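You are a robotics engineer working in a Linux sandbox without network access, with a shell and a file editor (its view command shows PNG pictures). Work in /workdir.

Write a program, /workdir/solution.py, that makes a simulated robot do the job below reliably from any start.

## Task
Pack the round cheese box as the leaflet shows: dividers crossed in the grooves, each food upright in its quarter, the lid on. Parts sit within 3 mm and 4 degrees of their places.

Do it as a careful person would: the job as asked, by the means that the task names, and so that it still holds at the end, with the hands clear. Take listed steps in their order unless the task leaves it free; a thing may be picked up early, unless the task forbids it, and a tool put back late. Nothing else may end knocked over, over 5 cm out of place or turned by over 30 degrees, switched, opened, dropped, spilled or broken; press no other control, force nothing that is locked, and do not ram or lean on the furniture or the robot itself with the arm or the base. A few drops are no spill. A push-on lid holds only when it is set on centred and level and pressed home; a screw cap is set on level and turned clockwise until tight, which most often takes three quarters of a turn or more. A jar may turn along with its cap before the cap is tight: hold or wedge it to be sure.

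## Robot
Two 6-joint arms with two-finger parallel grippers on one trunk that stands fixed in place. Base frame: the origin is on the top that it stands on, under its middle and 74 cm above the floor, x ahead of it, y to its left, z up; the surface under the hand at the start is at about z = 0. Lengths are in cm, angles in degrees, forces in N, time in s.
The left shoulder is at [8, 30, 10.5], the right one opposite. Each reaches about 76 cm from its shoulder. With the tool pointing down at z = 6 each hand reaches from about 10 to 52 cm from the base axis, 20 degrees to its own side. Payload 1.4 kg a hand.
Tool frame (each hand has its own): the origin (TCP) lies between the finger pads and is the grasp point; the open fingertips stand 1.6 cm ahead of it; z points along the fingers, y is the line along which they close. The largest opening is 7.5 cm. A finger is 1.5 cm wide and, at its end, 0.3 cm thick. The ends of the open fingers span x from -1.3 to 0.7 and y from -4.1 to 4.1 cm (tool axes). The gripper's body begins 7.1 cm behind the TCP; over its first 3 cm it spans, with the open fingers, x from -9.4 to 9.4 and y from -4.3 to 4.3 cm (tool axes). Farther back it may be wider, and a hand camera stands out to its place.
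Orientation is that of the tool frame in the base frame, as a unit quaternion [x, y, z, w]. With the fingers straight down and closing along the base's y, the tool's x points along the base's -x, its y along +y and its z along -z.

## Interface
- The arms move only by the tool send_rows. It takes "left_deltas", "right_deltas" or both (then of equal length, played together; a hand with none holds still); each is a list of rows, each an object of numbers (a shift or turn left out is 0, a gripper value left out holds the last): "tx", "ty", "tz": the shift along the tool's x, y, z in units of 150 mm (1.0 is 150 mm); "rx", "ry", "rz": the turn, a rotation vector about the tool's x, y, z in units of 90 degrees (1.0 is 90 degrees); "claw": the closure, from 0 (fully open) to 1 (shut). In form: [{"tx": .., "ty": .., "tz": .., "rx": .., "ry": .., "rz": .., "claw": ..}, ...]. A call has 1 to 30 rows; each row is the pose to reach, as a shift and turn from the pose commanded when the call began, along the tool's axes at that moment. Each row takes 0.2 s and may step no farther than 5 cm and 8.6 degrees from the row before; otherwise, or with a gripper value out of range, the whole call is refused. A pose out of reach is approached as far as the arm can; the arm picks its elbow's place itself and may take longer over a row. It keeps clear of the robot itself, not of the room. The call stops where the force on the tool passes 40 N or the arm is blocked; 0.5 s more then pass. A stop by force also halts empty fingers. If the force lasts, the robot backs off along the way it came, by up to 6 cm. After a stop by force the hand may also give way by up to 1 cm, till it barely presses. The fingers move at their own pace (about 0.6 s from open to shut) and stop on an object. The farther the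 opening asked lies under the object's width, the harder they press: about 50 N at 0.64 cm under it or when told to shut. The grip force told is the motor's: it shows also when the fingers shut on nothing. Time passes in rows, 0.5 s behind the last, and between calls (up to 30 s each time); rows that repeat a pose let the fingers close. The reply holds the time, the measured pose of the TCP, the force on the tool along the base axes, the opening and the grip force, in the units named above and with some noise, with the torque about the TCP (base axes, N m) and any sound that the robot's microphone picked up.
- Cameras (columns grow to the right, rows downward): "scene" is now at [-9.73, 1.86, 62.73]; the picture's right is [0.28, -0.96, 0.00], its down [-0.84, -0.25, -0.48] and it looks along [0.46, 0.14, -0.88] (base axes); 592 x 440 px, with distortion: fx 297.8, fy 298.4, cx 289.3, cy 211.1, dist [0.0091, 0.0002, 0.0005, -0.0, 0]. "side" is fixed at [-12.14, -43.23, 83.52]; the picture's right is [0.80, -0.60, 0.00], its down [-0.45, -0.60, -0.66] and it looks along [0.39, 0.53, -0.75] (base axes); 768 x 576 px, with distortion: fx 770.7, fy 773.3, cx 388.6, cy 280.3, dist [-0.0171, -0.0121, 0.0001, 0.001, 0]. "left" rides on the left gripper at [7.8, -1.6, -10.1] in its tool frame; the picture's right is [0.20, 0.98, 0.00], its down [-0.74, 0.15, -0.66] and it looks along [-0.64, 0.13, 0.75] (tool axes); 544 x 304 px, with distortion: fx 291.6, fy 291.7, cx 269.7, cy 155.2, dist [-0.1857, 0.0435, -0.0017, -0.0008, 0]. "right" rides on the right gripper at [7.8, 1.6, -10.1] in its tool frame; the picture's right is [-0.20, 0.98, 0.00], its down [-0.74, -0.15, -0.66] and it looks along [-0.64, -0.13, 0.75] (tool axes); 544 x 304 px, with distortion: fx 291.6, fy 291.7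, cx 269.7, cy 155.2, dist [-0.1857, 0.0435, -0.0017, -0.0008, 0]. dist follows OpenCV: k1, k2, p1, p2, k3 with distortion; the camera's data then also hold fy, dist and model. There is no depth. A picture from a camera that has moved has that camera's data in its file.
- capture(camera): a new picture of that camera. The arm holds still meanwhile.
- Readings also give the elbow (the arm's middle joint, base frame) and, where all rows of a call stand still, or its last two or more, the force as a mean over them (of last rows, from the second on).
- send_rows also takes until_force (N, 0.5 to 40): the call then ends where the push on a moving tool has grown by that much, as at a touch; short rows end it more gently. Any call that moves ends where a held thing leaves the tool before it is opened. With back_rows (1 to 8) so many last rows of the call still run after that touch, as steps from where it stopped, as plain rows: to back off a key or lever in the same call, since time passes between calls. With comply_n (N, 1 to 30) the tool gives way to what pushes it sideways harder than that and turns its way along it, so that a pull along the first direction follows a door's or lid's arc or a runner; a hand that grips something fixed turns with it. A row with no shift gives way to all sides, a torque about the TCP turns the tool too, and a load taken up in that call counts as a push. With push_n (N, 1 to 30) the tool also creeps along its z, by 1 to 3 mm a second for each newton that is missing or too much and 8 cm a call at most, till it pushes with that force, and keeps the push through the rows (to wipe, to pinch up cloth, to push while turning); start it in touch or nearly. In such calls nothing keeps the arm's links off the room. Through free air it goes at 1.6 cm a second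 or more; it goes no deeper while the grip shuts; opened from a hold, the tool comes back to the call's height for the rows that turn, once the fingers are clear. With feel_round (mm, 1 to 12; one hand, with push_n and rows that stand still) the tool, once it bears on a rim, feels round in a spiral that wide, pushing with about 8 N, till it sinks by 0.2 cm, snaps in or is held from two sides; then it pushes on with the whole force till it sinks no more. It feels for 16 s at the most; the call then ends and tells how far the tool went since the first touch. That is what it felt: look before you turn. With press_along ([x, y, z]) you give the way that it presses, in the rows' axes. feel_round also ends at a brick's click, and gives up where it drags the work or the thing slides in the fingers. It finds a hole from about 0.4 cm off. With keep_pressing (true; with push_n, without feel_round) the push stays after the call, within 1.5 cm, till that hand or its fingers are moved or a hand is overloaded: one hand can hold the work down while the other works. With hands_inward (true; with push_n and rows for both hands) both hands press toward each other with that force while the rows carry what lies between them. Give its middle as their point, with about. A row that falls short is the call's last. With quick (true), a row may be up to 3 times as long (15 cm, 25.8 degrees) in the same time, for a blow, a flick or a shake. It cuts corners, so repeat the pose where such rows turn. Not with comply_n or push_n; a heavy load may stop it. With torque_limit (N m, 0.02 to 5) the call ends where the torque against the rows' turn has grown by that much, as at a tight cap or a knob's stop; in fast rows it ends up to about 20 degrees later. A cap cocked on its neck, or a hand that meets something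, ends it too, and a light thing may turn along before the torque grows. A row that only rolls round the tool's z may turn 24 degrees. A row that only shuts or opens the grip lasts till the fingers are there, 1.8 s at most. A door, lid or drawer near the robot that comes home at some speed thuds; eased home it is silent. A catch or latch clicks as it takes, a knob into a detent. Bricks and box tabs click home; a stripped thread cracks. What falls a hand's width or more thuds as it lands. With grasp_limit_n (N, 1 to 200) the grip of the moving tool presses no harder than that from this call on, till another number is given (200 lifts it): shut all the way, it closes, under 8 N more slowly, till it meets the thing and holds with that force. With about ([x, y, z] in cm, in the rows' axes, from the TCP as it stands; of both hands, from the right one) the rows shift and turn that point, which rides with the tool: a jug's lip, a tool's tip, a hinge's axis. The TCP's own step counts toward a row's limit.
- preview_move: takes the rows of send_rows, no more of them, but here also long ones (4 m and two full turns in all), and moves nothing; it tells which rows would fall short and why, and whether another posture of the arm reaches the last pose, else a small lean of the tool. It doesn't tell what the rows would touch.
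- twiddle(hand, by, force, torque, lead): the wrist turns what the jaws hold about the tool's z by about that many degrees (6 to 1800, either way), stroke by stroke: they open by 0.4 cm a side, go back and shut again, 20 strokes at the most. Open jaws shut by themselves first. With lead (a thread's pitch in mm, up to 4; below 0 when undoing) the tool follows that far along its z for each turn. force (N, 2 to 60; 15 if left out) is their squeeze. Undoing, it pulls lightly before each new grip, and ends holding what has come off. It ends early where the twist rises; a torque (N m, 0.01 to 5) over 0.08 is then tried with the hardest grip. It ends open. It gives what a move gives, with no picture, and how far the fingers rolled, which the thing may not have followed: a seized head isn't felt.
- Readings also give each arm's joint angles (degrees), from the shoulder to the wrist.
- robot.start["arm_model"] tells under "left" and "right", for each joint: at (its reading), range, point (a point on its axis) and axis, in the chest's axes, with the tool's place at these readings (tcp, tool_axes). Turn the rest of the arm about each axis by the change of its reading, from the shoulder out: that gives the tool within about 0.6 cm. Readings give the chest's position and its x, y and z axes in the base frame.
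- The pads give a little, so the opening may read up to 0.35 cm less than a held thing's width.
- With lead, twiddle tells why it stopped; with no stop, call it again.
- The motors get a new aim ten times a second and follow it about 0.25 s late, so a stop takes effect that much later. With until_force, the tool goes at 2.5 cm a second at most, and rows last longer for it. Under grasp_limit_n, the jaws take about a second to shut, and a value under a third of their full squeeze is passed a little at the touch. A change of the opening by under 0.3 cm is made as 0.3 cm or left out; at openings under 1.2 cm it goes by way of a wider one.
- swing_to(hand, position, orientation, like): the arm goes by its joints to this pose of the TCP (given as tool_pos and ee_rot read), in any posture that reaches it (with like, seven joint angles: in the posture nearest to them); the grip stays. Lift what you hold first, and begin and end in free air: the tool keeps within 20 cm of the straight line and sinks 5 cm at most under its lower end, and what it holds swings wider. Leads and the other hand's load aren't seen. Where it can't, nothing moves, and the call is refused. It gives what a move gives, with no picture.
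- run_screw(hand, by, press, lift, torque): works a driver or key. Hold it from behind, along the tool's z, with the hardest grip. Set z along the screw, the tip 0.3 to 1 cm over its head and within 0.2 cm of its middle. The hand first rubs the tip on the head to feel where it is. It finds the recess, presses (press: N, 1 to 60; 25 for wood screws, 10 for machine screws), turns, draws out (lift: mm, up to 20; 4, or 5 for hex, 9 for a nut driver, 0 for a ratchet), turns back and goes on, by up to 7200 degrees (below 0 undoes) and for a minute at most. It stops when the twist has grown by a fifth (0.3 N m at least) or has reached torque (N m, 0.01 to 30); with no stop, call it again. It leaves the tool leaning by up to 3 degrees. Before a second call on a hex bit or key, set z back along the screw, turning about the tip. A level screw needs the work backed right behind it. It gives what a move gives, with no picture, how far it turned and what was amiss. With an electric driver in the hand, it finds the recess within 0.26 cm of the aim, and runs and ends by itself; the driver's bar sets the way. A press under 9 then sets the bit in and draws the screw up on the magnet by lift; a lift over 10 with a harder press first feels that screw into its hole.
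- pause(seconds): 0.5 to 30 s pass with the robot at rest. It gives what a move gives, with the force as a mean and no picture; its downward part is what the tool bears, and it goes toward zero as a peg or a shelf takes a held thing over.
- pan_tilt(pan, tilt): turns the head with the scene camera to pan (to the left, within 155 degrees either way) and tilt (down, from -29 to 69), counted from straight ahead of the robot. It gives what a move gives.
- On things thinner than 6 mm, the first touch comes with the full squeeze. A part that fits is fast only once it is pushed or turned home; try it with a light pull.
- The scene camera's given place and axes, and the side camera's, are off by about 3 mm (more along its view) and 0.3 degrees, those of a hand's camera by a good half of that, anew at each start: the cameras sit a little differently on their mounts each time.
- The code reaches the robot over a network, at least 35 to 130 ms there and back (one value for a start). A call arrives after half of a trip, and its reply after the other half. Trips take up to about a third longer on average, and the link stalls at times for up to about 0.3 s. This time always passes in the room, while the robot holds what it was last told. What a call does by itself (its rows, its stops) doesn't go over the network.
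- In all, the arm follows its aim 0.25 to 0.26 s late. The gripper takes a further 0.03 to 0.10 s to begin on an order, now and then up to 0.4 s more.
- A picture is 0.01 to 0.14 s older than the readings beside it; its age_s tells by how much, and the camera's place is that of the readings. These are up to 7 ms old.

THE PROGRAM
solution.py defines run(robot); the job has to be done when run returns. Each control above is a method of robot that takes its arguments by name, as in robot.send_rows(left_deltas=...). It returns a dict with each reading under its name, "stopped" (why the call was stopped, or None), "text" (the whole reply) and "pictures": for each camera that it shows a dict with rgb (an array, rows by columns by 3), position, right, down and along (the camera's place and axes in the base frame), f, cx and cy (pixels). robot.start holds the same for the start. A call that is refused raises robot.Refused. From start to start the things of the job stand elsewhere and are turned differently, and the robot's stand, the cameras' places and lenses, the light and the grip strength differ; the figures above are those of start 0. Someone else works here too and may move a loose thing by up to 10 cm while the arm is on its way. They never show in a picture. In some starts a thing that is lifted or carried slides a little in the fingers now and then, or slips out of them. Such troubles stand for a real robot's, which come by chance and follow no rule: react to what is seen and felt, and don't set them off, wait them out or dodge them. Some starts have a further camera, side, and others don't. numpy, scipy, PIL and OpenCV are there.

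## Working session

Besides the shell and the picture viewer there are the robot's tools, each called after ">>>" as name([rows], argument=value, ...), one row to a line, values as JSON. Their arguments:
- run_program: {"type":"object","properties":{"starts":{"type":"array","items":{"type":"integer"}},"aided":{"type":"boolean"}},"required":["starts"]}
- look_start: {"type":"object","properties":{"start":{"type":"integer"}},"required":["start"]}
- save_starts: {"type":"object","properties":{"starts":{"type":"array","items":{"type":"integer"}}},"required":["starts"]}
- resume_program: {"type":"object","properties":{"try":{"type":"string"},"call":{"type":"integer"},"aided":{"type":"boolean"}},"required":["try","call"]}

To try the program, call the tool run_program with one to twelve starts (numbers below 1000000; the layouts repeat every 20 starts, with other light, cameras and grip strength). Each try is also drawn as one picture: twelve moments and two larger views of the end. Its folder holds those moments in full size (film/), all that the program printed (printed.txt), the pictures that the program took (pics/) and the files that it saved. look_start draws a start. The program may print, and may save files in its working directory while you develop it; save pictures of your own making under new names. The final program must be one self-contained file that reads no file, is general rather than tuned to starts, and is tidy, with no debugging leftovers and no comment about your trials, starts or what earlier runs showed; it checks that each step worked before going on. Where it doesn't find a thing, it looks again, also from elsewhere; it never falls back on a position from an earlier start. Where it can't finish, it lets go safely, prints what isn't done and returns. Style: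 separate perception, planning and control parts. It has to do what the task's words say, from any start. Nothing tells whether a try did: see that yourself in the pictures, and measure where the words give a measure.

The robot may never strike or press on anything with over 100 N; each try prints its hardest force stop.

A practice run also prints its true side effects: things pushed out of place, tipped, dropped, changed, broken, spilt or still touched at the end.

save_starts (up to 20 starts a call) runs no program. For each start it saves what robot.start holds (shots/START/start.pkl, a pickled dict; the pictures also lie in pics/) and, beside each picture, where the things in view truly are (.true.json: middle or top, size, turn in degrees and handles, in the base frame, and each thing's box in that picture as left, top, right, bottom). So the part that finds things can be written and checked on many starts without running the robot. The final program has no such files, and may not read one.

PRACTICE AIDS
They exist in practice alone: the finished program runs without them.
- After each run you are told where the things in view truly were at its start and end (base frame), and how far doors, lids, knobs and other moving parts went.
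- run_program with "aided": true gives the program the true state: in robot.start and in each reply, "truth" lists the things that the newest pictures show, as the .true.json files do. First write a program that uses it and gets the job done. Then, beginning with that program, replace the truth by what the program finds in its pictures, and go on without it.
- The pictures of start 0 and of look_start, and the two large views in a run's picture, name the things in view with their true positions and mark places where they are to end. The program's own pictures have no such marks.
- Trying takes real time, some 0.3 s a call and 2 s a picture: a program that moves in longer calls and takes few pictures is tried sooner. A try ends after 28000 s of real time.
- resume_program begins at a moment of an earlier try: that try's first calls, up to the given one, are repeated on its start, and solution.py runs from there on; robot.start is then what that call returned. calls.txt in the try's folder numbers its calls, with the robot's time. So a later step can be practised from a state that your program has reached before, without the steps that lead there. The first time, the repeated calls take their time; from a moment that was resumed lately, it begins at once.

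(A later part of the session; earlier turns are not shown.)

```bash
cd /workdir/src; cat p2*.py | tail -n +331
```

```text
        return thing.middle(self.place(thing))

    def relative(self, item, to, x=None):
        return invert(self.place(to, x)) @ self.place(item, x)

    def things(self):
        """The things whose places are known."""
        return [thing for thing, carrier in self.carrier.items() if not {thing, carrier} & self.lost]

    def load(self, hand):
        return next((thing for thing in self.things() if self.carrier[thing] == hand), None)

    def distance(self, points, ignore=()):
        """From the points to the nearest thing, or to the table."""
        return np.minimum.reduce([points[..., 2] + 0.3] + [thing.distance(apply(invert(self.place(thing)), points))
                                                           for thing in self.things() if thing not in ignore])

    def put(self, thing, T, sigma, carrier=None):
        """Begin anew with the thing at the pose T on its carrier."""
        self.anchor[thing], self.carrier[thing] = T, carrier
        self.reset(thing, sigma)
        self.lost.discard(thing)

    def forget(self, thing):
        """The thing, and so what it carries, has to be searched for."""
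        if self.carrier.get(thing) in HANDS:
            self.hand_over(thing, None)
            self.dropped.add(thing)
        self.lost.add(thing)

    def swap(self, a, b):
        for table in (self.slots, self.anchor, self.carrier):
            table[a], table[b] = table[b], table[a]

    def hand_over(self, thing, carrier, sigma=np.zeros(6), turn=np.eye(4)):
        """The thing moves with the carrier from now on; its frame is turned and then trusted to sigma."""
        anchor, J = self.linearise(lambda x: self.relative(thing, carrier, x) @ turn)
        change = np.eye(len(self.mean))
        change[self.slots[thing]] = J
        self.cov = change @ self.cov @ change.T
        self.carrier[thing], self.anchor[thing], self.mean[self.slots[thing]] = carrier, anchor, 0
        self.unsettle(thing, sigma)

    def linearise(self, function):
        T = function(self.mean + np.vstack([0 * self.mean, 1e-4 * np.eye(len(self.mean))]))
        return T[0], untwist(invert(T[0]) @ T[1:]).T / 1e-4

    def fuse(self, function, measured, information, pull=np.zeros(6), noise=np.zeros((6, 6))):
        """Take in a measurement of the pose function(x), given in information form."""
        before = self.mean
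        for _ in range(3):
            T, J = self.linearise(lambda x: invert(measured) @ function(x))
            error = untwist(T) + J @ (before - self.mean)
            gain = self.cov @ J.T @ np.linalg.inv(np.eye(6) + information @ (J @ self.cov @ J.T + noise))
            self.mean = before + gain @ (pull - information @ error)
        self.cov = self.cov - gain @ information @ J @ self.cov
        self.cov = (self.cov + self.cov.T) / 2

    def constrain(self, thing, to, measured, sigma, frame=np.eye(4)):
        """Take in that a frame on the thing has this pose relative to a carrier; sigma may be infinite."""
        self.fuse(lambda x: self.relative(thing, to, x) @ frame, measured, np.diag(np.array(sigma, float) ** -2))


class Vision:
    """Takes pictures and feeds what they show into the belief."""

    def __init__(self, robot, belief):
        self.robot, self.belief = robot, belief
        self.random = np.random.default_rng(0)
        self.trays, self.bare = [], np.zeros((0, 3))
        self.mistaken = []  # things, each with a point at which it only seemed to be

    def capture(self, camera):
        return self.view(camera, self.robot.capture(camera=camera)["pictures"][camera])

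    def overview(self):
        """A picture from the head, from which the trays are mapped."""
        view = self.capture("scene")
        self.trays, self.bare = find_trays(view)
        return view

    def spots(self, thing):
        """Where the thing may rest: on the table and its trays or, after a fall, on top of the box."""
        x, y = grid(np.arange(6, 58, 0.6), np.arange(-42, 72, 0.6))
        spots = np.c_[x, y, 0 * x + TRAY_FLOOR / 2]
        for box in self.belief.carrier:
            if isinstance(box, Box) and thing in self.belief.dropped:
                over = np.linalg.norm(spots - self.belief.place(box)[:3, 3], axis=1) < box.radius
                spots = np.vstack([spots, spots[over] + box.rib_top * Z])
        return spots

    def bare_spots(self, part):
        """Spots on the trays with room for the part to stand."""
        return self.bare[self.bare[:, 2] > part.radius + 0.8] * (1, 1, 0) + TRAY_FLOOR * Z

    def view(self, camera, picture):
        belief, view = self.belief, View(camera, picture)
        if camera in HANDS:
            belief.note_reading(camera, view.read_pose @ invert(belief.linkages[camera].mount))
        else:
            belief.head = view.read_pose
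        view.pose = belief.camera(camera)
        world = invert(view.pose)
        for hand in HANDS:
            T = world @ belief.tool(hand)
            for finger in finger_corners(FINGER[:, 0], belief.opening[hand]):
                for sections in zip(finger, finger[1:]):
                    view.hide(T, np.vstack(sections), 5 if hand == camera else 3)
            view.hide(T, PALM)
            centres, radii = belief.linkages[hand].balls(belief.tool(hand))
            shown = radii > (4 if hand == camera else 1)
            for centre, radius in zip(apply(world, centres)[shown], radii[shown]):
                view.hide(pose(p=centre), spokes(12) * radius * 0.9, 1)
        return view

    def unblocked(self, view, thing, T):
        """A test for points of the thing at the true pose T: does no other thing hide them?"""
        belief, eye = self.belief, view.pose[:3, 3]
        others = [(other, invert(belief.place(other))) for other in belief.things()
                  if other is not thing and not isinstance(other, Leaflet)]

        def test(points):
            clear = np.ones(len(points), bool)
            for other, frame in others:
                start, middle = apply(frame @ T, points), other.height / 2 * Z
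                sight, reach = apply(frame, eye[None]) - start, np.hypot(other.radius, other.height / 2)
                nearest = dot(middle - start, unit(sight))[:, None]
                close = np.linalg.norm(start + nearest * unit(sight) - middle, axis=1) < reach
                steps = np.clip(nearest + np.arange(-reach, reach, 0.3), 0.5, np.linalg.norm(sight, axis=1)[:, None])
                rays = start[close, None] + steps[close, :, None] * unit(sight)[close, None]
                clear[close] &= other.distance(rays).min(1) > 0.08
            return clear
        return test

    def noise(self, view, thing, T):
        """Covariance of a fit's error from small faults in the model and the lens, and from a grip's squash."""
        eye = invert(T)[:3, 3]
        distance = np.linalg.norm(eye)
        bias = 0.01 + 0.15 * distance / view.focal[0] + 0.03 * (self.belief.carrier[thing] in HANDS)
        noise = np.diag([1.5 * bias] * 3 + [np.degrees(bias / thing.radius)] * 3) ** 2
        noise[:3, :3] += np.outer(eye, eye) * (bias / thing.radius) ** 2
        return noise

    def search(self, view, thing, doubt=np.zeros(6)):
        belief = self.belief
        expected, J = belief.linearise(lambda x: invert(belief.camera(view.camera, x)) @ belief.place(thing, x))
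        spread = J @ belief.cov @ J.T + self.noise(view, thing, expected) + belief.spread(thing, doubt)
        return Search(view, thing, expected, spread, self.unblocked(view, thing, belief.place(thing)))

    def observe(self, view, thing, doubt=np.zeros(6)):
        """Update the belief from the picture. True: seen; False: not there; None: out of view.

        doubt is how far the thing may have shifted unnoticed; it counts only if the picture says so.
        """
        belief, search = self.belief, self.search(view, thing, doubt)
        in_passing = not doubt.any() and search.blur > 5
        fit = None if in_passing and search.in_view.mean() < 0.75 else search.run(self.random)
        if fit is None:
            return None
        off = untwist(invert(search.expected) @ fit.pose)

        def surprise(spread):
            return off @ np.linalg.solve(np.eye(6) + fit.information @ spread, fit.information @ off)

        if not is_sound(fit) or surprise(search.spread) > 40:
            return False
        if surprise(search.spread - belief.spread(thing, doubt)) > surprise(search.spread) + 10:
            belief.unsettle(thing, doubt)
        belief.fuse(lambda x: invert(belief.camera(view.camera, x)) @ belief.place(thing, x),
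                    fit.pose, fit.information, fit.pull, self.noise(view, thing, fit.pose))
        view.pose = belief.camera(view.camera)
        return True

    def assume(self, thing, T):
        """Believe that the thing stands level on the ground, at about the pose T."""
        belief, spot = self.belief, (float(T[0, 3]), float(T[1, 3]))
        if not isinstance(thing, Part):
            z, z_sigma = 0, 0.02
        elif any(cv2.pointPolygonTest(tray, spot, True) > 1 for tray in self.trays):
            z, z_sigma = TRAY_FLOOR, 0.03
        else:
            z, z_sigma = TRAY_FLOOR / 2, TRAY_FLOOR / 2
        yaw, yaw_sigma = heading(T[:, 0]), 4 if thing.symmetry else 0.01
        if isinstance(thing, Box):
            yaw = heading(belief.place(thing)[:, 0]) if thing in belief.carrier else -90
        belief.put(thing, pose(about(Z, yaw), (*spot, z)), [0.6, 0.6, z_sigma, 0.1, 0.1, yaw_sigma])

    def discover(self, view, thing):
        """Look for the thing standing wherever no known thing does; False if it isn't there."""
        belief, options = self.belief, []
        for T in scan(view, thing, thing.postures()[0], self.spots(thing), 5):
            if belief.distance(thing.middle(T)[None], [thing])[0] > 0.3 * thing.height:
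                with belief.supposing():
                    self.assume(thing, T)
                    fit = self.search(view, thing).run(self.random)
                options += [fit] * is_sound(fit)
        if options:
            self.assume(thing, view.pose @ max(options, key=fit_merit).pose)
            if not self.observe(view, thing, NUDGED / 10):
                belief.forget(thing)
        return thing in belief.things()

    def agreement(self, views, part, T, moves, blur):
        """How well the pictures, and the room that there is, agree with the part being at T after each of the moves."""
        scores = []
        for view in views:
            seen_at, unblocked = invert(view.pose) @ T, self.unblocked(view, part, T)
            eye = invert(seen_at)[:3, 3]
            edges, patches = thinned(part.edges(eye), 50), part.patches(eye)
            span = np.clip(blur * view.focal[0] / np.linalg.norm(eye), 1.5, 8)
            match, seen = colour_match(view, seen_at @ moves, patches)
            scores.append(edge_score(view, seen_at @ moves, edges, span, unblocked(edges[:, :3]))
                          + mean_seen(match, seen & unblocked(patches[:, :3])))
        room = self.belief.distance(apply(T @ moves, part.hull()), [part]).min(-1)
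        return np.mean(scores, 0) + 0.5 * np.minimum(room + 0.1, 0)

    def odds(self, part, T):
        """What speaks for a place besides the pictures. A part that has toppled points away from where it was."""
        way = (part.middle(T) - self.belief.middle(part)) * (1, 1, 0)
        errors = sum(other is part and np.linalg.norm(point - part.middle(T)) < 3 for other, point in self.mistaken)
        return 0.03 * dot(unit(way) + Z, T[:3, 2]) - 0.008 * np.linalg.norm(way) - 0.25 * errors

    def locate(self, views, part, spots):
        """Look near the spots for a part that may lie or lean in any way; False if the last picture denies it."""
        middle = pose(p=part.height / 2 * Z)
        options = [(0, T @ posture.pose) for view in views for posture in part.postures()
                   for T in scan(view, part, posture, spots, max(2, 6 // len(views)))]
        for step, kept in ((0.0, 16), (1.0, 12), (0.7, 8), (0.5, 6), (0.35, 4), (0.22, 3), (0.14, 2), (0.08, 1)):
            for k, (_, T) in enumerate(options):
                draws = np.vstack([np.zeros(6), self.random.standard_normal((250 if step else 0, 6))])
                moves = middle @ twist(step * draws * part.wobble()) @ invert(middle)
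                scores = self.agreement(views, part, T, moves, step / 2 or 0.6)
                options[k] = scores.max() + self.odds(part, T), T @ moves[scores.argmax()]
            options = sorted(options, key=lambda option: -option[0])[:kept]
        for _, T in options:
            with self.belief.supposing():
                self.belief.put(part, T, 0.3 * part.wobble())
                seen = self.observe(views[-1], part, NUDGED / 10)
            if seen:
                self.belief.put(part, T, 0.3 * part.wobble())
                return self.observe(views[-1], part, NUDGED / 10)
        return False

    def notch_height(self, view, divider):
        """Positive if the picture shows a gap in the divider's upper half, negative for the lower."""
        T = invert(view.pose) @ self.belief.place(divider)
        x, z = np.meshgrid(np.r_[-1.4, 1.4, np.arange(-0.4, 0.5, 0.1)], (0.6, 1.1, 1.6, 2.8, 3.3, 3.8))
        pixels = view.project(T, np.stack([x, 0 * x, z], -1))
        tone = view.sample(view.tone, pixels)
        gap = np.linalg.norm(tone[:, 2:] - tone[:, :2].mean(1, keepdims=True), axis=-1)
        squareness = abs(unit(invert(T)[:3, 3])[1]) * view.shows(pixels).all()
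        return (gap[3:].mean(0).max() - gap[:3].mean(0).max()) * squareness

    def tell_dividers_apart(self, view, up, down):
        if self.notch_height(view, up) < self.notch_height(view, down):
            self.belief.swap(up, down)

    def find_notch(self, views, divider):
        """Turn a divider's frame end over end, if its notch is on the other edge."""
        if (sum(self.notch_height(view, divider) for view in views) > 0) != divider.notch_up:
            self.belief.hand_over(divider, None, turn=pose(about(Y, 180), divider.height * Z))

    def find_grooves(self, view, box):
        """Turn the box's frame, by less than 45 degrees, so that its x runs through a pair of grooves."""
        belief = self.belief
        T = invert(view.pose) @ belief.place(box)
        options = []
        for yaw in np.arange(-45, 45, 0.5):
            turned = T @ pose(about(Z, yaw))
            edges = box.groove_edges(invert(turned)[:3, 3])
            pixels, normal = view.normals(turned, edges)
            step = view.sample(view.tone, pixels + 1.5 * normal) - view.sample(view.tone, pixels - 1.5 * normal)
            options.append(((np.clip(edge_strength(step, edges[:, 9:]), -0.3, 0.3) * view.shows(pixels)).sum(), yaw))
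        support, yaw = max(options)
        if support > np.median(options, 0)[0] + 4:
            belief.hand_over(box, None, [0.05, 0.05, 0, 0, 0, 1], pose(about(Z, yaw)))
            box.grooves_known = True
```

```bash
cd /workdir/src; cat p3*.py p4*.py
```

```text
# ======================================================================================
# Planning
# ======================================================================================

HEADROOM = 1.4
CARRY_HEIGHT = Box.height + HEADROOM  # of the lowest point of a hand or of what it carries
JOINT_MARGIN = 4
STAND_OFF = 7  # from which one hand comes in to take a part from the other
LET_GO = 1.4   # by which that other then opens

Grasp = namedtuple("Grasp", "hand grip turn width squeeze score")


def other_hand(hand):
    return HANDS[hand == HANDS[0]]


def mast_distance(points):
    """The head's mast stands at the origin and leans back."""
    return np.minimum(drum_distance(points, 7.0, 0, 11),
                      drum_distance(points + np.multiply.outer(points[..., 2], 0.1 * X), 4.0, 0, 70))


def lowest(thing, T):
    return apply(T, thing.hull())[..., 2].min()


def blend(count):
    """Fractions of a move, easing in and out; the largest step is about 1.5 / count."""
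    s = np.arange(1, count + 1) / count
    return s * s * (3 - 2 * s)


def straight(start, end, step):
    """Poses along a straight line, no more than step apart."""
    move = untwist(invert(start) @ end)
    count = int(1.5 * max(np.linalg.norm(move[:3]) / step, np.linalg.norm(move[3:]) / 4)) + 1
    return start @ twist(np.outer(blend(count), move))


class Planner:
    """Chooses poses and routes for the hands, from the belief."""

    def __init__(self, belief):
        self.belief, self.linkages = belief, belief.linkages
        self.random = np.random.default_rng(0)
        self.variety = 0.0  # how freely it departs from the best choice, which may have failed before

    def rest_pose(self, hand):
        """Out of the other arm's way and of the head's view, without swinging out to the right."""
        yaw, reach, height, pitch = (108, 40, 15, 20) if hand == "left" else (0, 24, 30, 50)
        return tool_pose(self.linkages[hand].base + reach * level(yaw) + height * Z, yaw, pitch)

    def nearest_hand(self, point):
        return min(HANDS, key=lambda hand: np.linalg.norm(point - self.linkages[hand].base))

    def free_height(self):
        """The height above which nothing is in the way."""
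        belief = self.belief
        tops = [apply(belief.place(thing), thing.hull())[:, 2].max() for thing in belief.things()
                if isinstance(thing, Part) and belief.carrier[thing] not in HANDS]
        return max([Box.height, *tops]) + HEADROOM

    def distance(self, points, ignore=()):
        """From the points to the nearest thing."""
        nearest = np.minimum(points[..., 2], mast_distance(points))
        for thing in self.belief.things():
            if thing not in ignore:
                nearest = np.minimum(nearest, thing.distance(apply(invert(self.belief.place(thing)), points)))
        return nearest

    def arm_gap(self, hand, T, other_pose, fingers=finger_edges(MAX_OPENING)[::9]):
        return ball_gap(*self.linkages[hand].balls(T, fingers),
                        *self.linkages[other_hand(hand)].balls(other_pose, fingers))

    def clearance(self, hand, T, opening, ignore=()):
        """The least gap from the arm, its foot left out, to the things that it doesn't hold."""
        centres, radii = self.linkages[hand].balls(T, finger_edges(opening))
        return (self.distance(centres[..., 1:, :], [*ignore, self.belief.load(hand)]) - radii[1:]).min(-1)

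    def freedom(self, hand, T):
        """Positive where the arm can take the true pose T; 1 or more where it can with ease."""
        linkage, reading = self.linkages[hand], self.belief.reading_for(hand, T, rounds=1)
        return np.minimum((linkage.slack(reading) - JOINT_MARGIN) / 12, linkage.self_gap(reading) / 2)

    def strain(self, hand, T):
        """How far the wrist is turned from straight, where the arm is known best."""
        angles = self.linkages[hand].solve(T)[0]
        return np.abs(angles[..., 5]) / 300 + np.abs(angles[..., 4]) / 100

    def opening(self, hand, T, part, width):
        """How wide to open round the part at the tool pose T, sharing the room with its surroundings."""
        plays = np.linspace(*part.play, 8)
        room = [min(play / 2, self.clearance(hand, T, width + play, [part]) + 0.05) for play in plays]
        return width + plays[np.argmax(room)]

    def rate(self, hand, part, place, grips, width):
        """How well the hand can grip or release the part at the place, in each of its turns; -inf if not."""
        T = place @ part.turns() @ grips[..., None, :, :]
        lifted = raised(T, CARRY_HEIGHT - lowest(part, place))
        freedom = np.minimum(self.freedom(hand, T), self.freedom(hand, lifted))
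        score, able = np.full(freedom.shape, -np.inf), freedom > 0
        if able.any():
            T = T[able]
            gap = self.clearance(hand, T, width + part.play[0], [part])
            apart = self.arm_gap(hand, T, self.rest_pose(other_hand(hand)))
            rating = (2 * np.minimum(gap / 0.5, 1) + 0.5 * np.minimum(gap, 1.5) + np.minimum(freedom[able], 1)
                      - self.strain(hand, T) + self.variety * self.random.random(len(T)))
            score[able] = np.where((gap > -0.1) & (apart > 2.5), rating, -np.inf)
        return score

    def best_grasp(self, part, start, grips, onward):
        """The best of the grips with either hand, or None; onward(hand) rates them for what is to follow."""
        options = []
        for hand in HANDS:
            pick = self.rate(hand, part, start, grips.poses, grips.width)
            scores = grips.merits + pick.max(1) + onward(hand)
            k = scores.argmax()
            if np.isfinite(scores[k]):
                turn = part.turns()[pick[k].argmax()]
                options.append(Grasp(hand, grips.poses[k], turn, grips.width, grips.squeeze, scores[k]))
        return max(options, default=None, key=lambda grasp: grasp.score)

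    def grasp(self, part, start, goal):
        """The best way to take the part from the start to the goal with one grip, or None."""
        grips = part.grips()
        return self.best_grasp(part, start, grips,
                               lambda hand: self.rate(hand, part, goal, grips.poses, grips.width).max(1))

    def rescue(self, part, goal):
        """The best way to pick the part up at all, or None; rather with the hand that is far from the goal."""
        start, last = self.belief.place(part), self.nearest_hand(goal[:3, 3])
        grips = part.rescue_grips() if tilt_of(start) > 45 else part.grips()
        return self.best_grasp(part, start, grips, lambda hand: 1.5 * (hand != last))

    def turn_for(self, part, goal):
        """The best of its equal turns in which to bring the held part to the goal, or None."""
        hand = self.belief.carrier[part]
        scores = self.rate(hand, part, goal, self.belief.relative(hand, part), self.belief.opening[hand])
        return part.turns()[scores.argmax()] if np.isfinite(scores.max()) else None

    def relay(self, part, goal, origin, spots):
        """Where to stand the held part for another grip to take it on: where it came from, or on a spot; or None."""
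        ring = spots[:, None] + 2 * Z + np.vstack([spokes(12) * (part.radius + 1), spokes(6) * part.radius / 2])
        spots = spots[self.distance(ring, [part]).min(1) > 1.5]
        reach = np.max([np.linalg.norm(spots - self.linkages[hand].base, axis=1) for hand in HANDS], 0)
        places = list(pose(p=spots[np.argsort(reach)][:40:5]))
        if tilt_of(origin) < 1 and origin[2, 3] < Box.floor:
            places.insert(0, origin)
        return next((place for place in places
                     if self.turn_for(part, place) is not None and self.grasp(part, place, goal)), None)

    def hand_gap(self, hand, T, opening):
        """How far the hand keeps from the other one, shut or letting go, when it is at T in that one's tool frame."""
        other = other_hand(hand)
        gaps = [ball_gap(*self.linkages[hand].housing(T), *self.linkages[other].housing(np.eye(4))) - 2]
        for span in self.belief.opening[other] + np.array([0, LET_GO]):
            gaps += [finger_distance(apply(T, finger_edges(opening)), span).min(-1),
                     finger_distance(apply(invert(T), finger_edges(span)), opening).min(-1)]
        return np.minimum.reduce(gaps)

    def offers(self, hand):
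        """Some poses in which the hand can hold its load out between the arms."""
        x, y, z, yaw, pitch, roll = self.random.uniform((20, -12, 11, -90, -20, -70), (42, 12, 22, 90, 70, 70), (5000, 6)).T
        spot = np.c_[x, y, z]
        T = tool_pose(spot, heading(spot - self.linkages[hand].base) + yaw, pitch, roll)
        T = T[np.minimum(self.freedom(hand, T), self.freedom(hand, T @ pose(p=-STAND_OFF * Z))) > 0.6]
        load = self.belief.load(hand)
        low = apply(T @ self.belief.relative(load, hand), load.hull())[..., 2].min(-1)
        return T[(low > self.free_height()) & (self.clearance(hand, T, MAX_OPENING) > 2.5)]

    def meeting(self, part, goal):
        """Where to hold out the part, and the grasp with which the other hand takes it on towards the goal."""
        giver, grips, turns = self.belief.carrier[part], part.grips(), part.turns()
        taker, offers = other_hand(giver), self.offers(giver)
        onward = np.maximum(self.rate(taker, part, goal, grips.poses, grips.width).max(1), -5)
        takes = self.belief.relative(part, giver) @ turns @ grips.poses[:, None]
        gap = self.hand_gap(taker, takes, grips.width + part.play[1])
        scores = (grips.merits + onward)[:, None] + 2 * np.minimum(gap, 1.2) + 0.2 * self.random.random(gap.shape)
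        for k, turn in np.argwhere(gap > 0.3)[np.argsort(-scores[gap > 0.3])][:20]:
            T = offers @ takes[k, turn]
            ease = np.minimum(self.freedom(taker, T), self.freedom(taker, T @ pose(p=-STAND_OFF * Z)))
            able = (ease > 0.6) & (np.abs(tool_angles(T)[1]) < 72)
            T, offer, ease = T[able], offers[able], ease[able]
            apart = np.minimum(self.arm_gap(taker, T, offer, np.zeros((0, 3))), self.clearance(taker, T, MAX_OPENING))
            rating = (np.minimum(ease, 1.5) + np.minimum(apart, 4) / 2 - T[:, 2, 3] / 15
                      - self.strain(taker, T) - self.strain(giver, offer))
            if (apart > 2.2).any():
                grasp = Grasp(taker, grips.poses[k], turns[turn], grips.width, grips.squeeze, scores[k, turn])
                return offer[np.where(apart > 2.2, rating, -np.inf).argmax()], grasp
        raise Setback(f"the {part.name} can't be brought to its place")

    def viewpoint(self, hand, target, distance, turn, pitch):
        """A tool pose whose camera sees the target beside the fingers, as near to the wish as may be; or None.

        turn is the wished heading of the view, counted from that of the target from the arm's base.
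        """
        linkage = self.linkages[hand]
        yaw = heading(target - linkage.base) + turn
        yaws, pitches, distances = grid(yaw + np.arange(-100.0, 101, 10), pitch + np.arange(-15.0, 21, 5),
                                        distance * np.array([0.9, 1, 1.12, 1.25, 1.4]))
        T = tool_pose((0, 0, 0), yaws, pitches)
        camera = T @ linkage.mount
        T[:, :3, 3] = target - camera[:, :3, 3] - distances[:, None] * (camera[:, :3, :3] @ unit(Z - 0.24 * Y))
        cost = (np.abs(yaws - yaw) / 40 + np.abs(pitches - pitch) / 20 + 4 * np.abs(distances / distance - 1)
                + self.variety * self.random.random(len(T)))
        able = (self.freedom(hand, T) > 0.4) & (T[:, 2, 3] > self.free_height() + TIP[2])
        T, cost = T[able], cost[able]
        links, sizes = linkage.links(T)
        share = np.linspace(0.1, 1, 7)
        sight = (T @ linkage.mount)[:, None, :3, 3] * (1 - share[:, None]) + np.outer(share, target)
        able = ((self.clearance(hand, T, MAX_OPENING) > 1.5)
                & (self.arm_gap(hand, T, self.belief.tool(other_hand(hand))) > 3.5)
                & (ball_gap(sight, share * distance / 4, links[:, Linkage.UPPER_ARM], sizes[Linkage.UPPER_ARM]) > 0))
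        return T[able][cost[able].argmin()] if able.any() else None

    def route(self, hand, end, step):
        """Poses from the hand's place to the end, sweeping round the arm's base, over or past the things."""
        belief, linkage = self.belief, self.linkages[hand]

        def polar(T):
            out, (yaw, pitch, roll) = T[:3, 3] - linkage.base, tool_angles(T)
            return np.array([heading(out), np.hypot(*out[:2]), out[2], wrap(yaw - heading(out)), pitch, roll])

        def poses(c):
            p = linkage.base + level(c[:, 0]) * c[:, 1:2] + np.outer(c[:, 2], Z)
            return tool_pose(p, c[:, 0] + c[:, 3], c[:, 4], c[:, 5])

        a, b, load = polar(belief.tool(hand)), polar(end), belief.load(hand)
        best = None
        for out, up, lean in ((0, 0, 0), (0, 4, 0), (-7, 0, 0), (7, 0, 0), (-7, 5, 0), (7, 5, 0), (0, 9, 15),
                              (-14, 5, 10), (12, 9, 15)):
            def path(s, detour=np.array([0, out, up, 0, 0 if load else lean, 0])):
                return poses(a + np.outer(s, b - a) + np.outer(np.sin(np.pi * s), detour))

            T = path(np.linspace(0, 1, 31))
            margins = [self.clearance(hand, T, belief.opening[hand]) - 1.2,
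                       self.arm_gap(hand, T, belief.tool(other_hand(hand))) - 3,
                       3 * (self.freedom(hand, T) - 0.25)]
            if load:
                margins.append(self.distance(apply(T @ belief.relative(load, hand), load.hull()), [load]).min(-1) - 1)
            short = sum(min(0, m.min() - min(0, m[0], m[-1])) for m in margins)
            if best is None or short > best[0] + 0.1:
                best = short, path, T
            if short > -0.1:
                break
        short, path, T = best
        if short < -1.2:
            raise Setback(f"there is no clear route for the {hand} hand")
        moves = untwist(invert(T[:-1]) @ T[1:])
        pace = max(np.linalg.norm(moves[:, :3], axis=1).max() / step, np.linalg.norm(moves[:, 3:], axis=1).max() / 7)
        return path(blend(int(1.5 * 30 * pace) + 2))


# ======================================================================================
# Control
# ======================================================================================

class Arm:
    """Moves one hand to true poses, by way of the belief's calibration."""

    STIFFNESS = 6    # N per cm
    LEAST_FELT = 16  # N; the joints' friction hides smaller forces

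    def __init__(self, robot, belief, planner, hand):
        self.robot, self.belief, self.planner, self.hand = robot, belief, planner, hand
        self.linkage = belief.linkages[hand]
        self.aim = belief.reading[hand]  # the pose last commanded
        self.span = 0.0                  # the width of what it last closed on

    @property
    def pose(self):
        return self.belief.tool(self.hand)

    @property
    def opening(self):
        return self.belief.opening[self.hand]

    def joints(self, T=None):
        return self.linkage.solve(self.belief.reading[self.hand] if T is None else T)[0]

    def send(self, aims, opening=None, **options):
        """Command up to 30 poses. True if the call ran to its end, False if it stopped at a touch."""
        rows = [dict(zip(("tx", "ty", "tz", "rx", "ry", "rz"), move.tolist()))
                for move in untwist(invert(self.aim) @ aims) / (15, 15, 15, 90, 90, 90)]
        if opening is not None:
            rows[0]["claw"] = float(np.clip(1 - opening / MAX_OPENING, 0, 1))
        try:
            reply = self.robot.send_rows(**{self.hand + "_deltas": rows}, **options)
        except self.robot.Refused as refusal:
            raise Setback(f"a move of the {self.hand} hand was refused: {refusal}") from None
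        for hand in HANDS:
            self.belief.note_reading(hand, read_tool(reply, hand))
            self.belief.opening[hand] = reply[hand + "_grip_width"]
        reading, stopped = self.belief.reading[self.hand], reply["stopped"]
        if stopped and "as much as was asked" in stopped:
            along = unit(aims[-1, :3, 3] - self.aim[:3, 3])
            self.aim = pose(p=along * (dot(reading[:3, 3] - self.aim[:3, 3], along) + 0.3)) @ self.aim
            return False
        if stopped or "out of reach" in reply["text"]:
            self.aim = reading
            raise Setback(f"the {self.hand} hand was stopped: {stopped or 'out of reach'}")
        self.aim = aims[-1]
        return True

    @staticmethod
    def drag(turns):
        """By how much friction keeps the joints behind their command after these turns."""
        return 0.25 * np.tanh(turns / 0.4)

    def aim_for(self, target):
        reading = self.belief.reading_for(self.hand, target)
        return self.linkage.turned(reading, self.drag(self.joints(reading) - self.joints()))

    def follow(self, aims, **options):
        """Move through free air; what the arm then trails beyond its friction is made up for from now on."""
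        before = self.joints()
        for part in np.array_split(np.concatenate([aims, aims[-1:]]), len(aims) // 30 + 1):
            self.send(part, **options)
        lag = self.joints(self.aim) - self.joints() - self.drag(self.joints() - before)
        self.aim = self.linkage.turned(self.aim, -0.3 * np.clip(lag, -2, 2))

    def travel(self, target, **options):
        """Go a long way, round whatever is in between."""
        route = self.planner.route(self.hand, target, 2.6 if self.belief.load(self.hand) else 3.8)
        first, last = invert(self.pose) @ self.aim, invert(target) @ self.aim_for(target)
        self.follow(route @ first @ twist(np.outer(blend(len(route)), untwist(invert(first) @ last))), **options)

    def slide(self, target, step=1.5, **options):
        """Go in a straight line."""
        self.follow(straight(self.aim, self.aim_for(target), step), **options)

    def settle(self, target, tolerance):
        """Work the arm against its friction until it is at the target; height matters less."""
        for _ in range(7):
            shift, turn = self.pose[:3, 3] - target[:3, 3], untwist(invert(self.pose) @ target)[3:]
            if np.linalg.norm(shift * (1, 1, 0.4)) < tolerance and np.linalg.norm(turn) < 8 * tolerance:
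                break
            self.slide(target, 1.0)

    def push(self, target, force):
        """Go straight to the target and so far below it that the soft arm bears on it with this force."""
        aim = self.aim_for(raised(target, -force / self.STIFFNESS))
        self.send(straight(self.aim, aim, 0.5)[:30], until_force=max(force, self.LEAST_FELT))

    def rise(self, height):
        if height > 0.3:
            self.slide(raised(self.pose, height))

    def back_off(self):
        """Open a little, and draw back along the fingers."""
        self.open(self.opening + LET_GO)
        self.slide(self.pose @ pose(p=-STAND_OFF * Z))

    def open(self, opening):
        self.send(np.array([self.aim] * 2), opening)

    def close(self, width, force):
        self.span = width
        self.send(np.array([self.aim] * 7), 0, grasp_limit_n=force)
        for _ in range(3):
            before = self.opening
            self.send(self.aim[None])
            if abs(self.opening - before) < 0.06:
                break

    def holds(self):
        return max(self.span - 0.6, 0.15) < self.opening < self.span + 0.3
```

```bash
cd /workdir/src; cat p5*.py
```

```text
# ======================================================================================
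# The job
# ======================================================================================

GRIPPED = np.array([0.06, 0.3, 0.04, 1.5, 0.4, 1.5])     # how far the fingers move a part as they close
SET_DOWN = np.array([0.1, 0.1, 0.12, 1, 1, 0.5])         # and as they open
IN_GROOVES = np.array([0.07, 0.04, 0.1, 0.3, 0.3, 0.3])  # how far a divider may be off its seat when let go
FREE = np.inf
DROP = 0.2  # from which a food is let go, so that the floor doesn't hinder its placing
ATTEMPTS = 14


class Job:
    def __init__(self, robot):
        self.belief = Belief(robot.start, {hand: Linkage(robot.start, hand) for hand in HANDS})
        self.vision, self.planner = Vision(robot, self.belief), Planner(self.belief)
        self.arms = {hand: Arm(robot, self.belief, self.planner, hand) for hand in HANDS}
        self.box, self.leaflet, self.parts = Box(), Leaflet(), leaflet_steps()
        self.dividers, self.foods, self.lid = self.parts[:2], self.parts[2:-1], self.parts[-1]
        self.calibrated = set()  # hands that have had a good look at the box
        self.doubtful = set()    # parts that were lost and have been found again only from afar
        self.origins = {}        # where each part was last picked up
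        self.inspected = False

    # ---- looking

    def doubt(self, thing):
        """How far the thing may have shifted unnoticed."""
        if self.belief.carrier[thing] in HANDS:
            return SLIPPED
        return WEDGED if self.belief.carrier[thing] is self.box and thing not in self.foods else NUDGED

    def look(self, camera, *subjects):
        """Take a picture and update all that it shows; tells for each subject whether it was seen."""
        belief, view, seen = self.belief, self.vision.capture(camera), {}
        others = [thing for thing in belief.things()
                  if thing not in (*subjects, self.leaflet, *self.doubtful) and belief.carrier[thing] not in HANDS]
        for thing in sorted([*others, *subjects], key=lambda thing: thing is not self.box):
            doubt = self.doubt(thing) * (thing in subjects)
            seen[thing] = self.vision.observe(view, thing, doubt)
            if seen[thing] is False and thing in subjects:
                seen[thing] = self.vision.observe(view, thing, 3 * doubt) or False
        return [seen[thing] for thing in subjects]

    def expect(self, camera, *subjects):
        for thing, seen in zip(subjects, self.look(camera, *subjects)):
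            if seen is False and self.belief.carrier[thing] not in HANDS:
                self.belief.forget(thing)
                raise Setback(f"the {thing.name} is not where it was expected")

    def middle(self, thing):
        return apply(self.belief.place(thing), Z[None] * thing.height / 2)[0]

    def face(self, hand, target, distance, turn=0, pitch=25):
        """Bring an empty hand's camera to bear on the target; False if that can't be done."""
        viewpoint = None if self.belief.load(hand) else self.planner.viewpoint(hand, target, distance, turn, pitch)
        if viewpoint is not None:
            self.arms[hand].travel(viewpoint, opening=MAX_OPENING)
        return viewpoint is not None

    def rest(self, hand):
        arm, target = self.arms[hand], self.planner.rest_pose(hand)
        if np.linalg.norm(arm.pose[:3, 3] - target[:3, 3]) > 4:
            arm.travel(target)

    def vantages(self):
        """Pictures of the table: from the head, then from the hands as they go over it."""
        for hand in HANDS:
            self.rest(hand)
        yield self.vision.overview()
        for hand, bearings in (("left", (60, 20, -20, -55)), ("right", (15, 45))):
            for bearing in bearings:
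                if self.face(hand, self.belief.linkages[hand].base + 30 * level(bearing), 32):
                    yield self.vision.capture(hand)
                    yield self.vision.capture("scene")
            self.rest(hand)

    def missing(self):
        return [thing for thing in (self.box, self.leaflet, *self.parts)
                if thing in self.belief.lost or thing not in self.belief.carrier]

    def stands_loose(self, part):
        belief = self.belief
        return part in belief.things() and belief.carrier[part] is None and tilt_of(belief.place(part)) < 45

    def find(self, view, thing):
        """Look for a missing thing where it last rested, and then everywhere."""
        belief, vision = self.belief, self.vision
        seen_before = thing in belief.carrier
        if seen_before and thing not in belief.dropped_at and vision.observe(view, thing, self.doubt(thing)):
            belief.lost.discard(thing)
        elif vision.discover(view, thing, vision.spots(thing)):
            if thing is self.box:
                self.box.grooves_known = False
                self.calibrated.clear()
            if thing in self.parts and seen_before:
                self.doubtful.add(thing)
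            if thing in self.dividers and all(self.stands_loose(divider) for divider in self.dividers):
                vision.tell_dividers_apart(view, *self.dividers)

    def survey(self):
        """Search for the missing things, and check that the loose ones are where they were."""
        belief = self.belief
        unchecked = [thing for thing in belief.things() if belief.carrier[thing] is None]
        for view in self.vantages():
            for thing in self.missing():
                self.find(view, thing)
            while unchecked:
                thing = unchecked.pop()
                if self.vision.observe(view, thing) is False:
                    belief.forget(thing)
                    self.find(view, thing)
            if not self.missing():
                return
        raise Setback("not to be seen: " + ", ".join(thing.name for thing in self.missing()))

    def calibrate(self, hand):
        """Let the hand look at the box from a few sides, which tells the errors of its readings."""
        self.rest(other_hand(hand))
        for turn, pitch, distance in ((0, 22, 27), (40, 15, 23), (-40, 25, 24)):
            if self.face(hand, self.middle(self.box), distance, turn, pitch):
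                self.expect(hand, self.box)
                if not self.box.grooves_known:
                    self.vision.find_grooves(self.vision.capture(hand), self.box)
        if not self.box.grooves_known:
            raise Setback("the grooves of the box are not to be seen")
        self.calibrated.add(hand)

    def examine(self, part):
        """Tell from close by how a part has come to rest: find it from one side, and check from another."""
        vision, middle, spots = self.vision, self.middle(part), self.vision.spots(part)
        spots = spots[np.linalg.norm((spots - middle)[:, :2], axis=1) < 6]
        hand, found = self.planner.nearest_hand(middle), False
        self.rest(other_hand(hand))
        for turn, pitch in ((30, 5), (-30, 15), (70, 0), (-70, 0), (0, 25)):
            if self.face(hand, middle, 16 + part.radius, turn, pitch):
                view = vision.capture(hand)
                if found and vision.observe(view, part, NUDGED):
                    self.doubtful.discard(part)
                    return
                found = vision.discover(view, part, spots)
                if found and part in self.dividers and not self.stands_loose(part):
                    vision.find_notch(view, part)
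        vision.mistaken.append((part, middle))
        self.belief.forget(part)
        raise Setback(f"the {part.name} is not where it seemed to be")

    def inspect(self):
        """Look at the foods in the box from several sides."""
        hand, unseen = self.planner.nearest_hand(self.middle(self.box)), set(self.foods)
        self.rest(other_hand(hand))
        for turn in (70, 0, -70):
            if self.face(hand, self.middle(self.box) + Z, 21, turn, 5):
                box_seen, *seen = self.look(hand, self.box, *self.foods)
                if box_seen is False:
                    raise Setback("the box is not where it was expected")
                unseen -= {food for food, sight in zip(self.foods, seen) if sight}
        for food in unseen:
            self.belief.forget(food)
        if unseen:
            raise Setback("not in its quarter: " + ", ".join(food.name for food in unseen))

    def confirm(self, hand, part):
        """Look from a corner of the cross whether a divider or the lid is home."""
        T = self.belief.place(self.box)
        corner = heading(T[:, 0]) + 45 - heading(T[:3, 3] - self.belief.linkages[hand].base)
        self.face(hand, T[:3, 3], 28, wrap(corner, 90))
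        self.expect(hand, self.box, part)
        if not self.fits(part):
            raise Setback(f"the {part.name} is not home")

    def seat(self, part):
        return self.belief.place(self.box) @ part.seat

    def misfit(self, part):
        """How far the part is from its seat: sideways, in height and in degrees."""
        T = invert(part.seat) @ self.belief.relative(part, self.box)
        turn = abs(wrap(heading(T[:, 0]), part.symmetry)) if part.symmetry else 0
        return np.array([np.hypot(*T[:2, 3]), T[2, 3], np.hypot(tilt_of(T), turn)])

    def fits(self, part, allowance=1.0):
        return (self.misfit(part) < allowance * np.array(part.tolerance)).all()

    def is_in_box(self, part):
        return part in self.belief.things() and self.belief.carrier[part] is self.box

    def is_packed(self, part, allowance=1.0):
        return self.is_in_box(part) and self.fits(part, allowance)

    # ---- taking and releasing a part

    def transfer(self, part, carrier, sigma):
        self.belief.hand_over(part, carrier, sigma)
        self.belief.dropped_at.pop(part, None)
        self.box.filled = {divider.yaw for divider in self.dividers if self.is_in_box(divider)}

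    def take(self, part, grasp, back, far):
        """Close in on the part from this far in the direction back, looking on the way, and grip it."""
        belief, arm, hand = self.belief, self.arms[grasp.hand], grasp.hand
        belief.hand_over(part, belief.carrier[part], turn=grasp.turn)

        def target(distance=0.0):
            return pose(p=distance * back) @ belief.place(part) @ grasp.grip

        near = ((apply(belief.place(part), part.hull()) - apply(target(), TIP[None])) @ back).max() + 0.9
        arm.travel(target(far), opening=MAX_OPENING)
        self.expect(hand, part)
        opening = self.planner.opening(hand, target(), part, grasp.width)
        arm.slide(target(near), opening=opening)
        self.expect(hand, part)
        arm.settle(target(near), (opening - grasp.width) / 8)
        arm.slide(target(), 0.8)
        arm.settle(target(), 0.13)
        arm.close(grasp.width, grasp.squeeze)
        if not arm.holds():
            arm.open(opening)
            if belief.carrier[part] not in HANDS:
                belief.forget(part)
            raise Setback(f"the fingers did not get hold of the {part.name}")
        self.transfer(part, hand, GRIPPED)
        slid = twist(untwist(belief.relative(part, hand) @ grasp.grip) * (1, 0, 1, 0, 1, 0))
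        belief.constrain(part, hand, slid, [FREE, 0.02, FREE, 0.25, FREE, 0.25], grasp.grip)

    def pick(self, part):
        """Grip the part where it rests, if possible in a way that also does for its seat."""
        belief, planner = self.belief, self.planner
        if part in self.doubtful:
            self.examine(part)
        self.origins[part] = origin = belief.place(part)
        grasp = planner.grasp(part, origin, self.seat(part)) or planner.rescue(part, self.seat(part))
        if grasp is None:
            belief.forget(part)
            raise Setback(f"no hand can get at the {part.name}")
        T = origin @ grasp.turn @ grasp.grip
        self.rest(other_hand(grasp.hand))
        self.take(part, grasp, unit(Z - T[2, 1] * T[:3, 1]), planner.free_height() + 0.5 - apply(T, TIP[None])[0, 2])

    def lift(self, hand):
        """Rise until the hand and its load are above the things."""
        arm, load = self.arms[hand], self.belief.load(hand)
        low = apply(arm.pose, finger_edges(arm.opening))[:, 2].min()
        arm.rise(self.planner.free_height() - (min(low, lowest(load, self.belief.place(load))) if load else low))

    def check_hold(self, part, *also):
        """Make sure that the part is still held, and see how it sits in the fingers."""
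        hand = self.belief.carrier[part]
        if not self.arms[hand].holds():
            raise Setback(f"the {part.name} slipped out")
        self.expect(hand, *also, part)

    def is_held_well(self, part):
        return apply(self.belief.relative(self.belief.carrier[part], part), TIP[None])[0, 2] < part.height - 0.6

    def holder(self, part):
        return self.arms[self.belief.carrier[part]]

    def tool_over(self, part, goal, height=0.0):
        """The tool pose that brings the held part to this height over the goal."""
        return raised(goal @ self.belief.relative(self.belief.carrier[part], part), height)

    def carry(self, part, goal, *also):
        self.holder(part).travel(self.tool_over(part, goal, self.planner.free_height() - lowest(part, goal)))
        self.check_hold(part, *also)

    def let_go(self, part, carrier):
        arm = self.holder(part)
        opening = self.planner.opening(arm.hand, arm.pose, part, arm.span)
        self.transfer(part, carrier, SET_DOWN)
        arm.open(opening)
        self.lift(arm.hand)

    def stand(self, part, carrier, floor):
        """Release the part, which comes to stand upright on a floor of this height."""
        self.let_go(part, carrier)
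        T = self.belief.relative(part, carrier)
        upright = pose(about(Z, heading(T[:, 0])), (*T[:2, 3], floor))
        self.belief.constrain(part, carrier, upright, [FREE, FREE, 0.02, 0.15, 0.15, FREE])

    def set_aside(self, part, place):
        arm, goal = self.holder(part), place @ self.planner.turn_for(part, place)
        self.carry(part, goal)
        arm.slide(self.tool_over(part, goal, DROP), 0.8)
        arm.settle(self.tool_over(part, goal, DROP), 0.15)
        self.stand(part, None, place[2, 3])

    def pass_on(self, part):
        """Hand the part to the other hand, in the air."""
        giver = self.holder(part)
        offer, grasp = self.planner.meeting(part, self.seat(part))
        giver.travel(offer)
        self.check_hold(part)
        self.belief.unsettle(part, GRIPPED)
        self.take(part, grasp, -(self.belief.place(part) @ grasp.turn @ grasp.grip)[:3, 2], STAND_OFF)
        giver.back_off()

    # ---- seating a part

    def place_food(self, food, turn):
        arm = self.holder(food)

        def target(height):
            return self.tool_over(food, self.seat(food) @ turn, height)

        self.carry(food, self.seat(food) @ turn, self.box)
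        arm.slide(target(Box.height - 0.2))
        arm.settle(target(Box.height - 0.2), 0.15)
        self.check_hold(food, self.box)
        arm.slide(target(0.6), 1.0)
        self.look(arm.hand, self.box)
        arm.settle(target(DROP), 0.06)
        self.stand(food, self.box, Box.floor)
        self.look(arm.hand, self.box, food)

    def line_up(self, part, turn):
        """Hold a divider or the lid exactly over its seat, just short of entering."""
        arm, height = self.holder(part), part.entry - part.seat[2, 3] + 0.5
        arm.slide(self.tool_over(part, self.seat(part) @ turn, height))
        self.check_hold(part, self.box)
        self.look("scene", self.box, part)
        arm.settle(self.tool_over(part, self.seat(part) @ turn, height), 0.07)

    def place_divider(self, divider, turn):
        arm, entry = self.holder(divider), divider.entry - Box.floor
        self.carry(divider, self.seat(divider) @ turn, self.box)
        self.expect("scene", self.box)
        for force in (5, 8, 12):
            self.line_up(divider, turn)
            arm.slide(self.tool_over(divider, self.seat(divider) @ turn, entry - 1), 0.5)
            self.check_hold(divider, self.box)
            _, height, angle = self.misfit(divider)
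            if height < entry - 0.5 and angle < 2.5:
                arm.push(self.tool_over(divider, self.seat(divider) @ turn), force)
                self.look(arm.hand, self.box, divider)
            if self.misfit(divider)[1] < divider.height / 4:
                self.let_go(divider, self.box)
                self.belief.put(divider, divider.seat, IN_GROOVES, self.box)
                self.confirm(arm.hand, divider)
                return
        raise Setback(f"the {divider.name} did not go into its grooves")

    def lid_is_on(self):
        return (self.misfit(self.lid) < (self.lid.tolerance[0], 0.6, 3)).all()

    def place_lid(self, lid, turn):
        self.carry(lid, self.seat(lid) @ turn, self.box)
        self.expect("scene", self.box)
        for force in (20, 25, 30):
            self.line_up(lid, turn)
            self.press_lid(self.tool_over(lid, self.seat(lid) @ turn), force)
            if self.lid_is_on():
                self.leave_lid()
                return
        raise Setback("the lid did not go on")

    def press_lid(self, home, force):
        arm = self.holder(self.lid)
        arm.push(home, force)
        self.look(arm.hand, self.lid)

    def leave_lid(self):
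        hand = self.belief.carrier[self.lid]
        self.let_go(self.lid, self.box)
        self.confirm(hand, self.lid)

    def pack(self, part):
        """Bring the part to its seat; where one grip won't do, by way of a tray or of the other hand."""
        belief, planner = self.belief, self.planner
        place = self.place_food if part in self.foods else self.place_lid if part is self.lid else self.place_divider
        for _ in range(4):
            if belief.carrier[part] not in HANDS:
                self.pick(part)
            if part is self.lid and self.lid_is_on():
                self.press_lid(raised(self.holder(part).pose, -self.misfit(part)[1]), 32)
                return self.leave_lid()
            self.lift(belief.carrier[part])
            self.rest(other_hand(belief.carrier[part]))
            self.check_hold(part)
            turn = planner.turn_for(part, self.seat(part)) if self.is_held_well(part) else None
            if turn is not None:
                return place(part, turn)
            spot = None
            if part not in self.dividers:
                spot = planner.relay(part, self.seat(part), self.origins[part], self.vision.bare_spots(part))
            if spot is None:
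                self.pass_on(part)
            else:
                self.set_aside(part, spot)
        raise Setback(f"the {part.name} can't be brought to its place")

    # ---- the whole job

    def withdraw(self):
        """Take both hands away from whatever they were doing, and note what they have lost."""
        belief = self.belief
        for hand, arm in self.arms.items():
            if belief.load(hand) and not arm.holds():
                belief.forget(belief.load(hand))
        for hand, arm in self.arms.items():
            if not belief.load(hand) and np.linalg.norm(belief.relative(hand, other_hand(hand))[:3, 3]) < STAND_OFF + 1:
                arm.back_off()
            if not (belief.load(hand) is self.lid and self.lid_is_on()):
                self.lift(hand)

    def work(self):
        """Do whatever is still to be done."""
        self.withdraw()
        if self.missing() or not any(self.belief.load(hand) for hand in HANDS):
            self.survey()
        for hand in reversed(HANDS):
            if hand not in self.calibrated and not self.belief.load(hand):
                self.calibrate(hand)
        for part in self.dividers + self.foods:
            if not (self.is_packed(part) if part in self.dividers else self.is_in_box(part)):
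                self.pack(part)
                self.planner.variety = 0
        if not self.inspected:
            for allowance in (0.7, 0.8, 1.0):
                self.inspect()
                astray = [food for food in self.foods if not self.fits(food, allowance)]
                if not astray:
                    break
                for food in astray:
                    self.pack(food)
            self.inspected = True
        if not self.is_packed(self.lid):
            self.pack(self.lid)
        for hand in HANDS:
            self.rest(hand)
        self.expect("scene", self.lid)

    def give_up(self):
        """Put back whatever is held, lowering it until it touches, and tell what is left undone."""
        undone = [part.name for part in self.parts if not self.is_packed(part, 1.2)]
        print("Not done:", ", ".join(undone) or "the last check")
        for hand, arm in self.arms.items():
            load = self.belief.load(hand)
            if load:
                with suppress(Setback):
                    self.lift(hand)
                    self.carry(load, self.origins[load])
                with suppress(Setback):
                    arm.push(raised(arm.pose, TRAY_FLOOR - lowest(load, self.belief.place(load))), 3)
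                with suppress(Setback):
                    self.let_go(load, None)
            with suppress(Setback):
                self.lift(hand)
                self.rest(hand)

    def run(self):
        for arm in self.arms.values():
            yaw = tool_angles(arm.pose)[0]
            arm.slide(tool_pose(arm.pose[:3, 3] - 14 * level(yaw) + 2 * Z, yaw, 10), 3)
        for _ in range(ATTEMPTS):
            try:
                self.work()
                return
            except Setback as setback:
                print(f"Setback: {setback}")
                self.planner.variety += 0.3
        self.give_up()


def run(robot):
    Job(robot).run()
```

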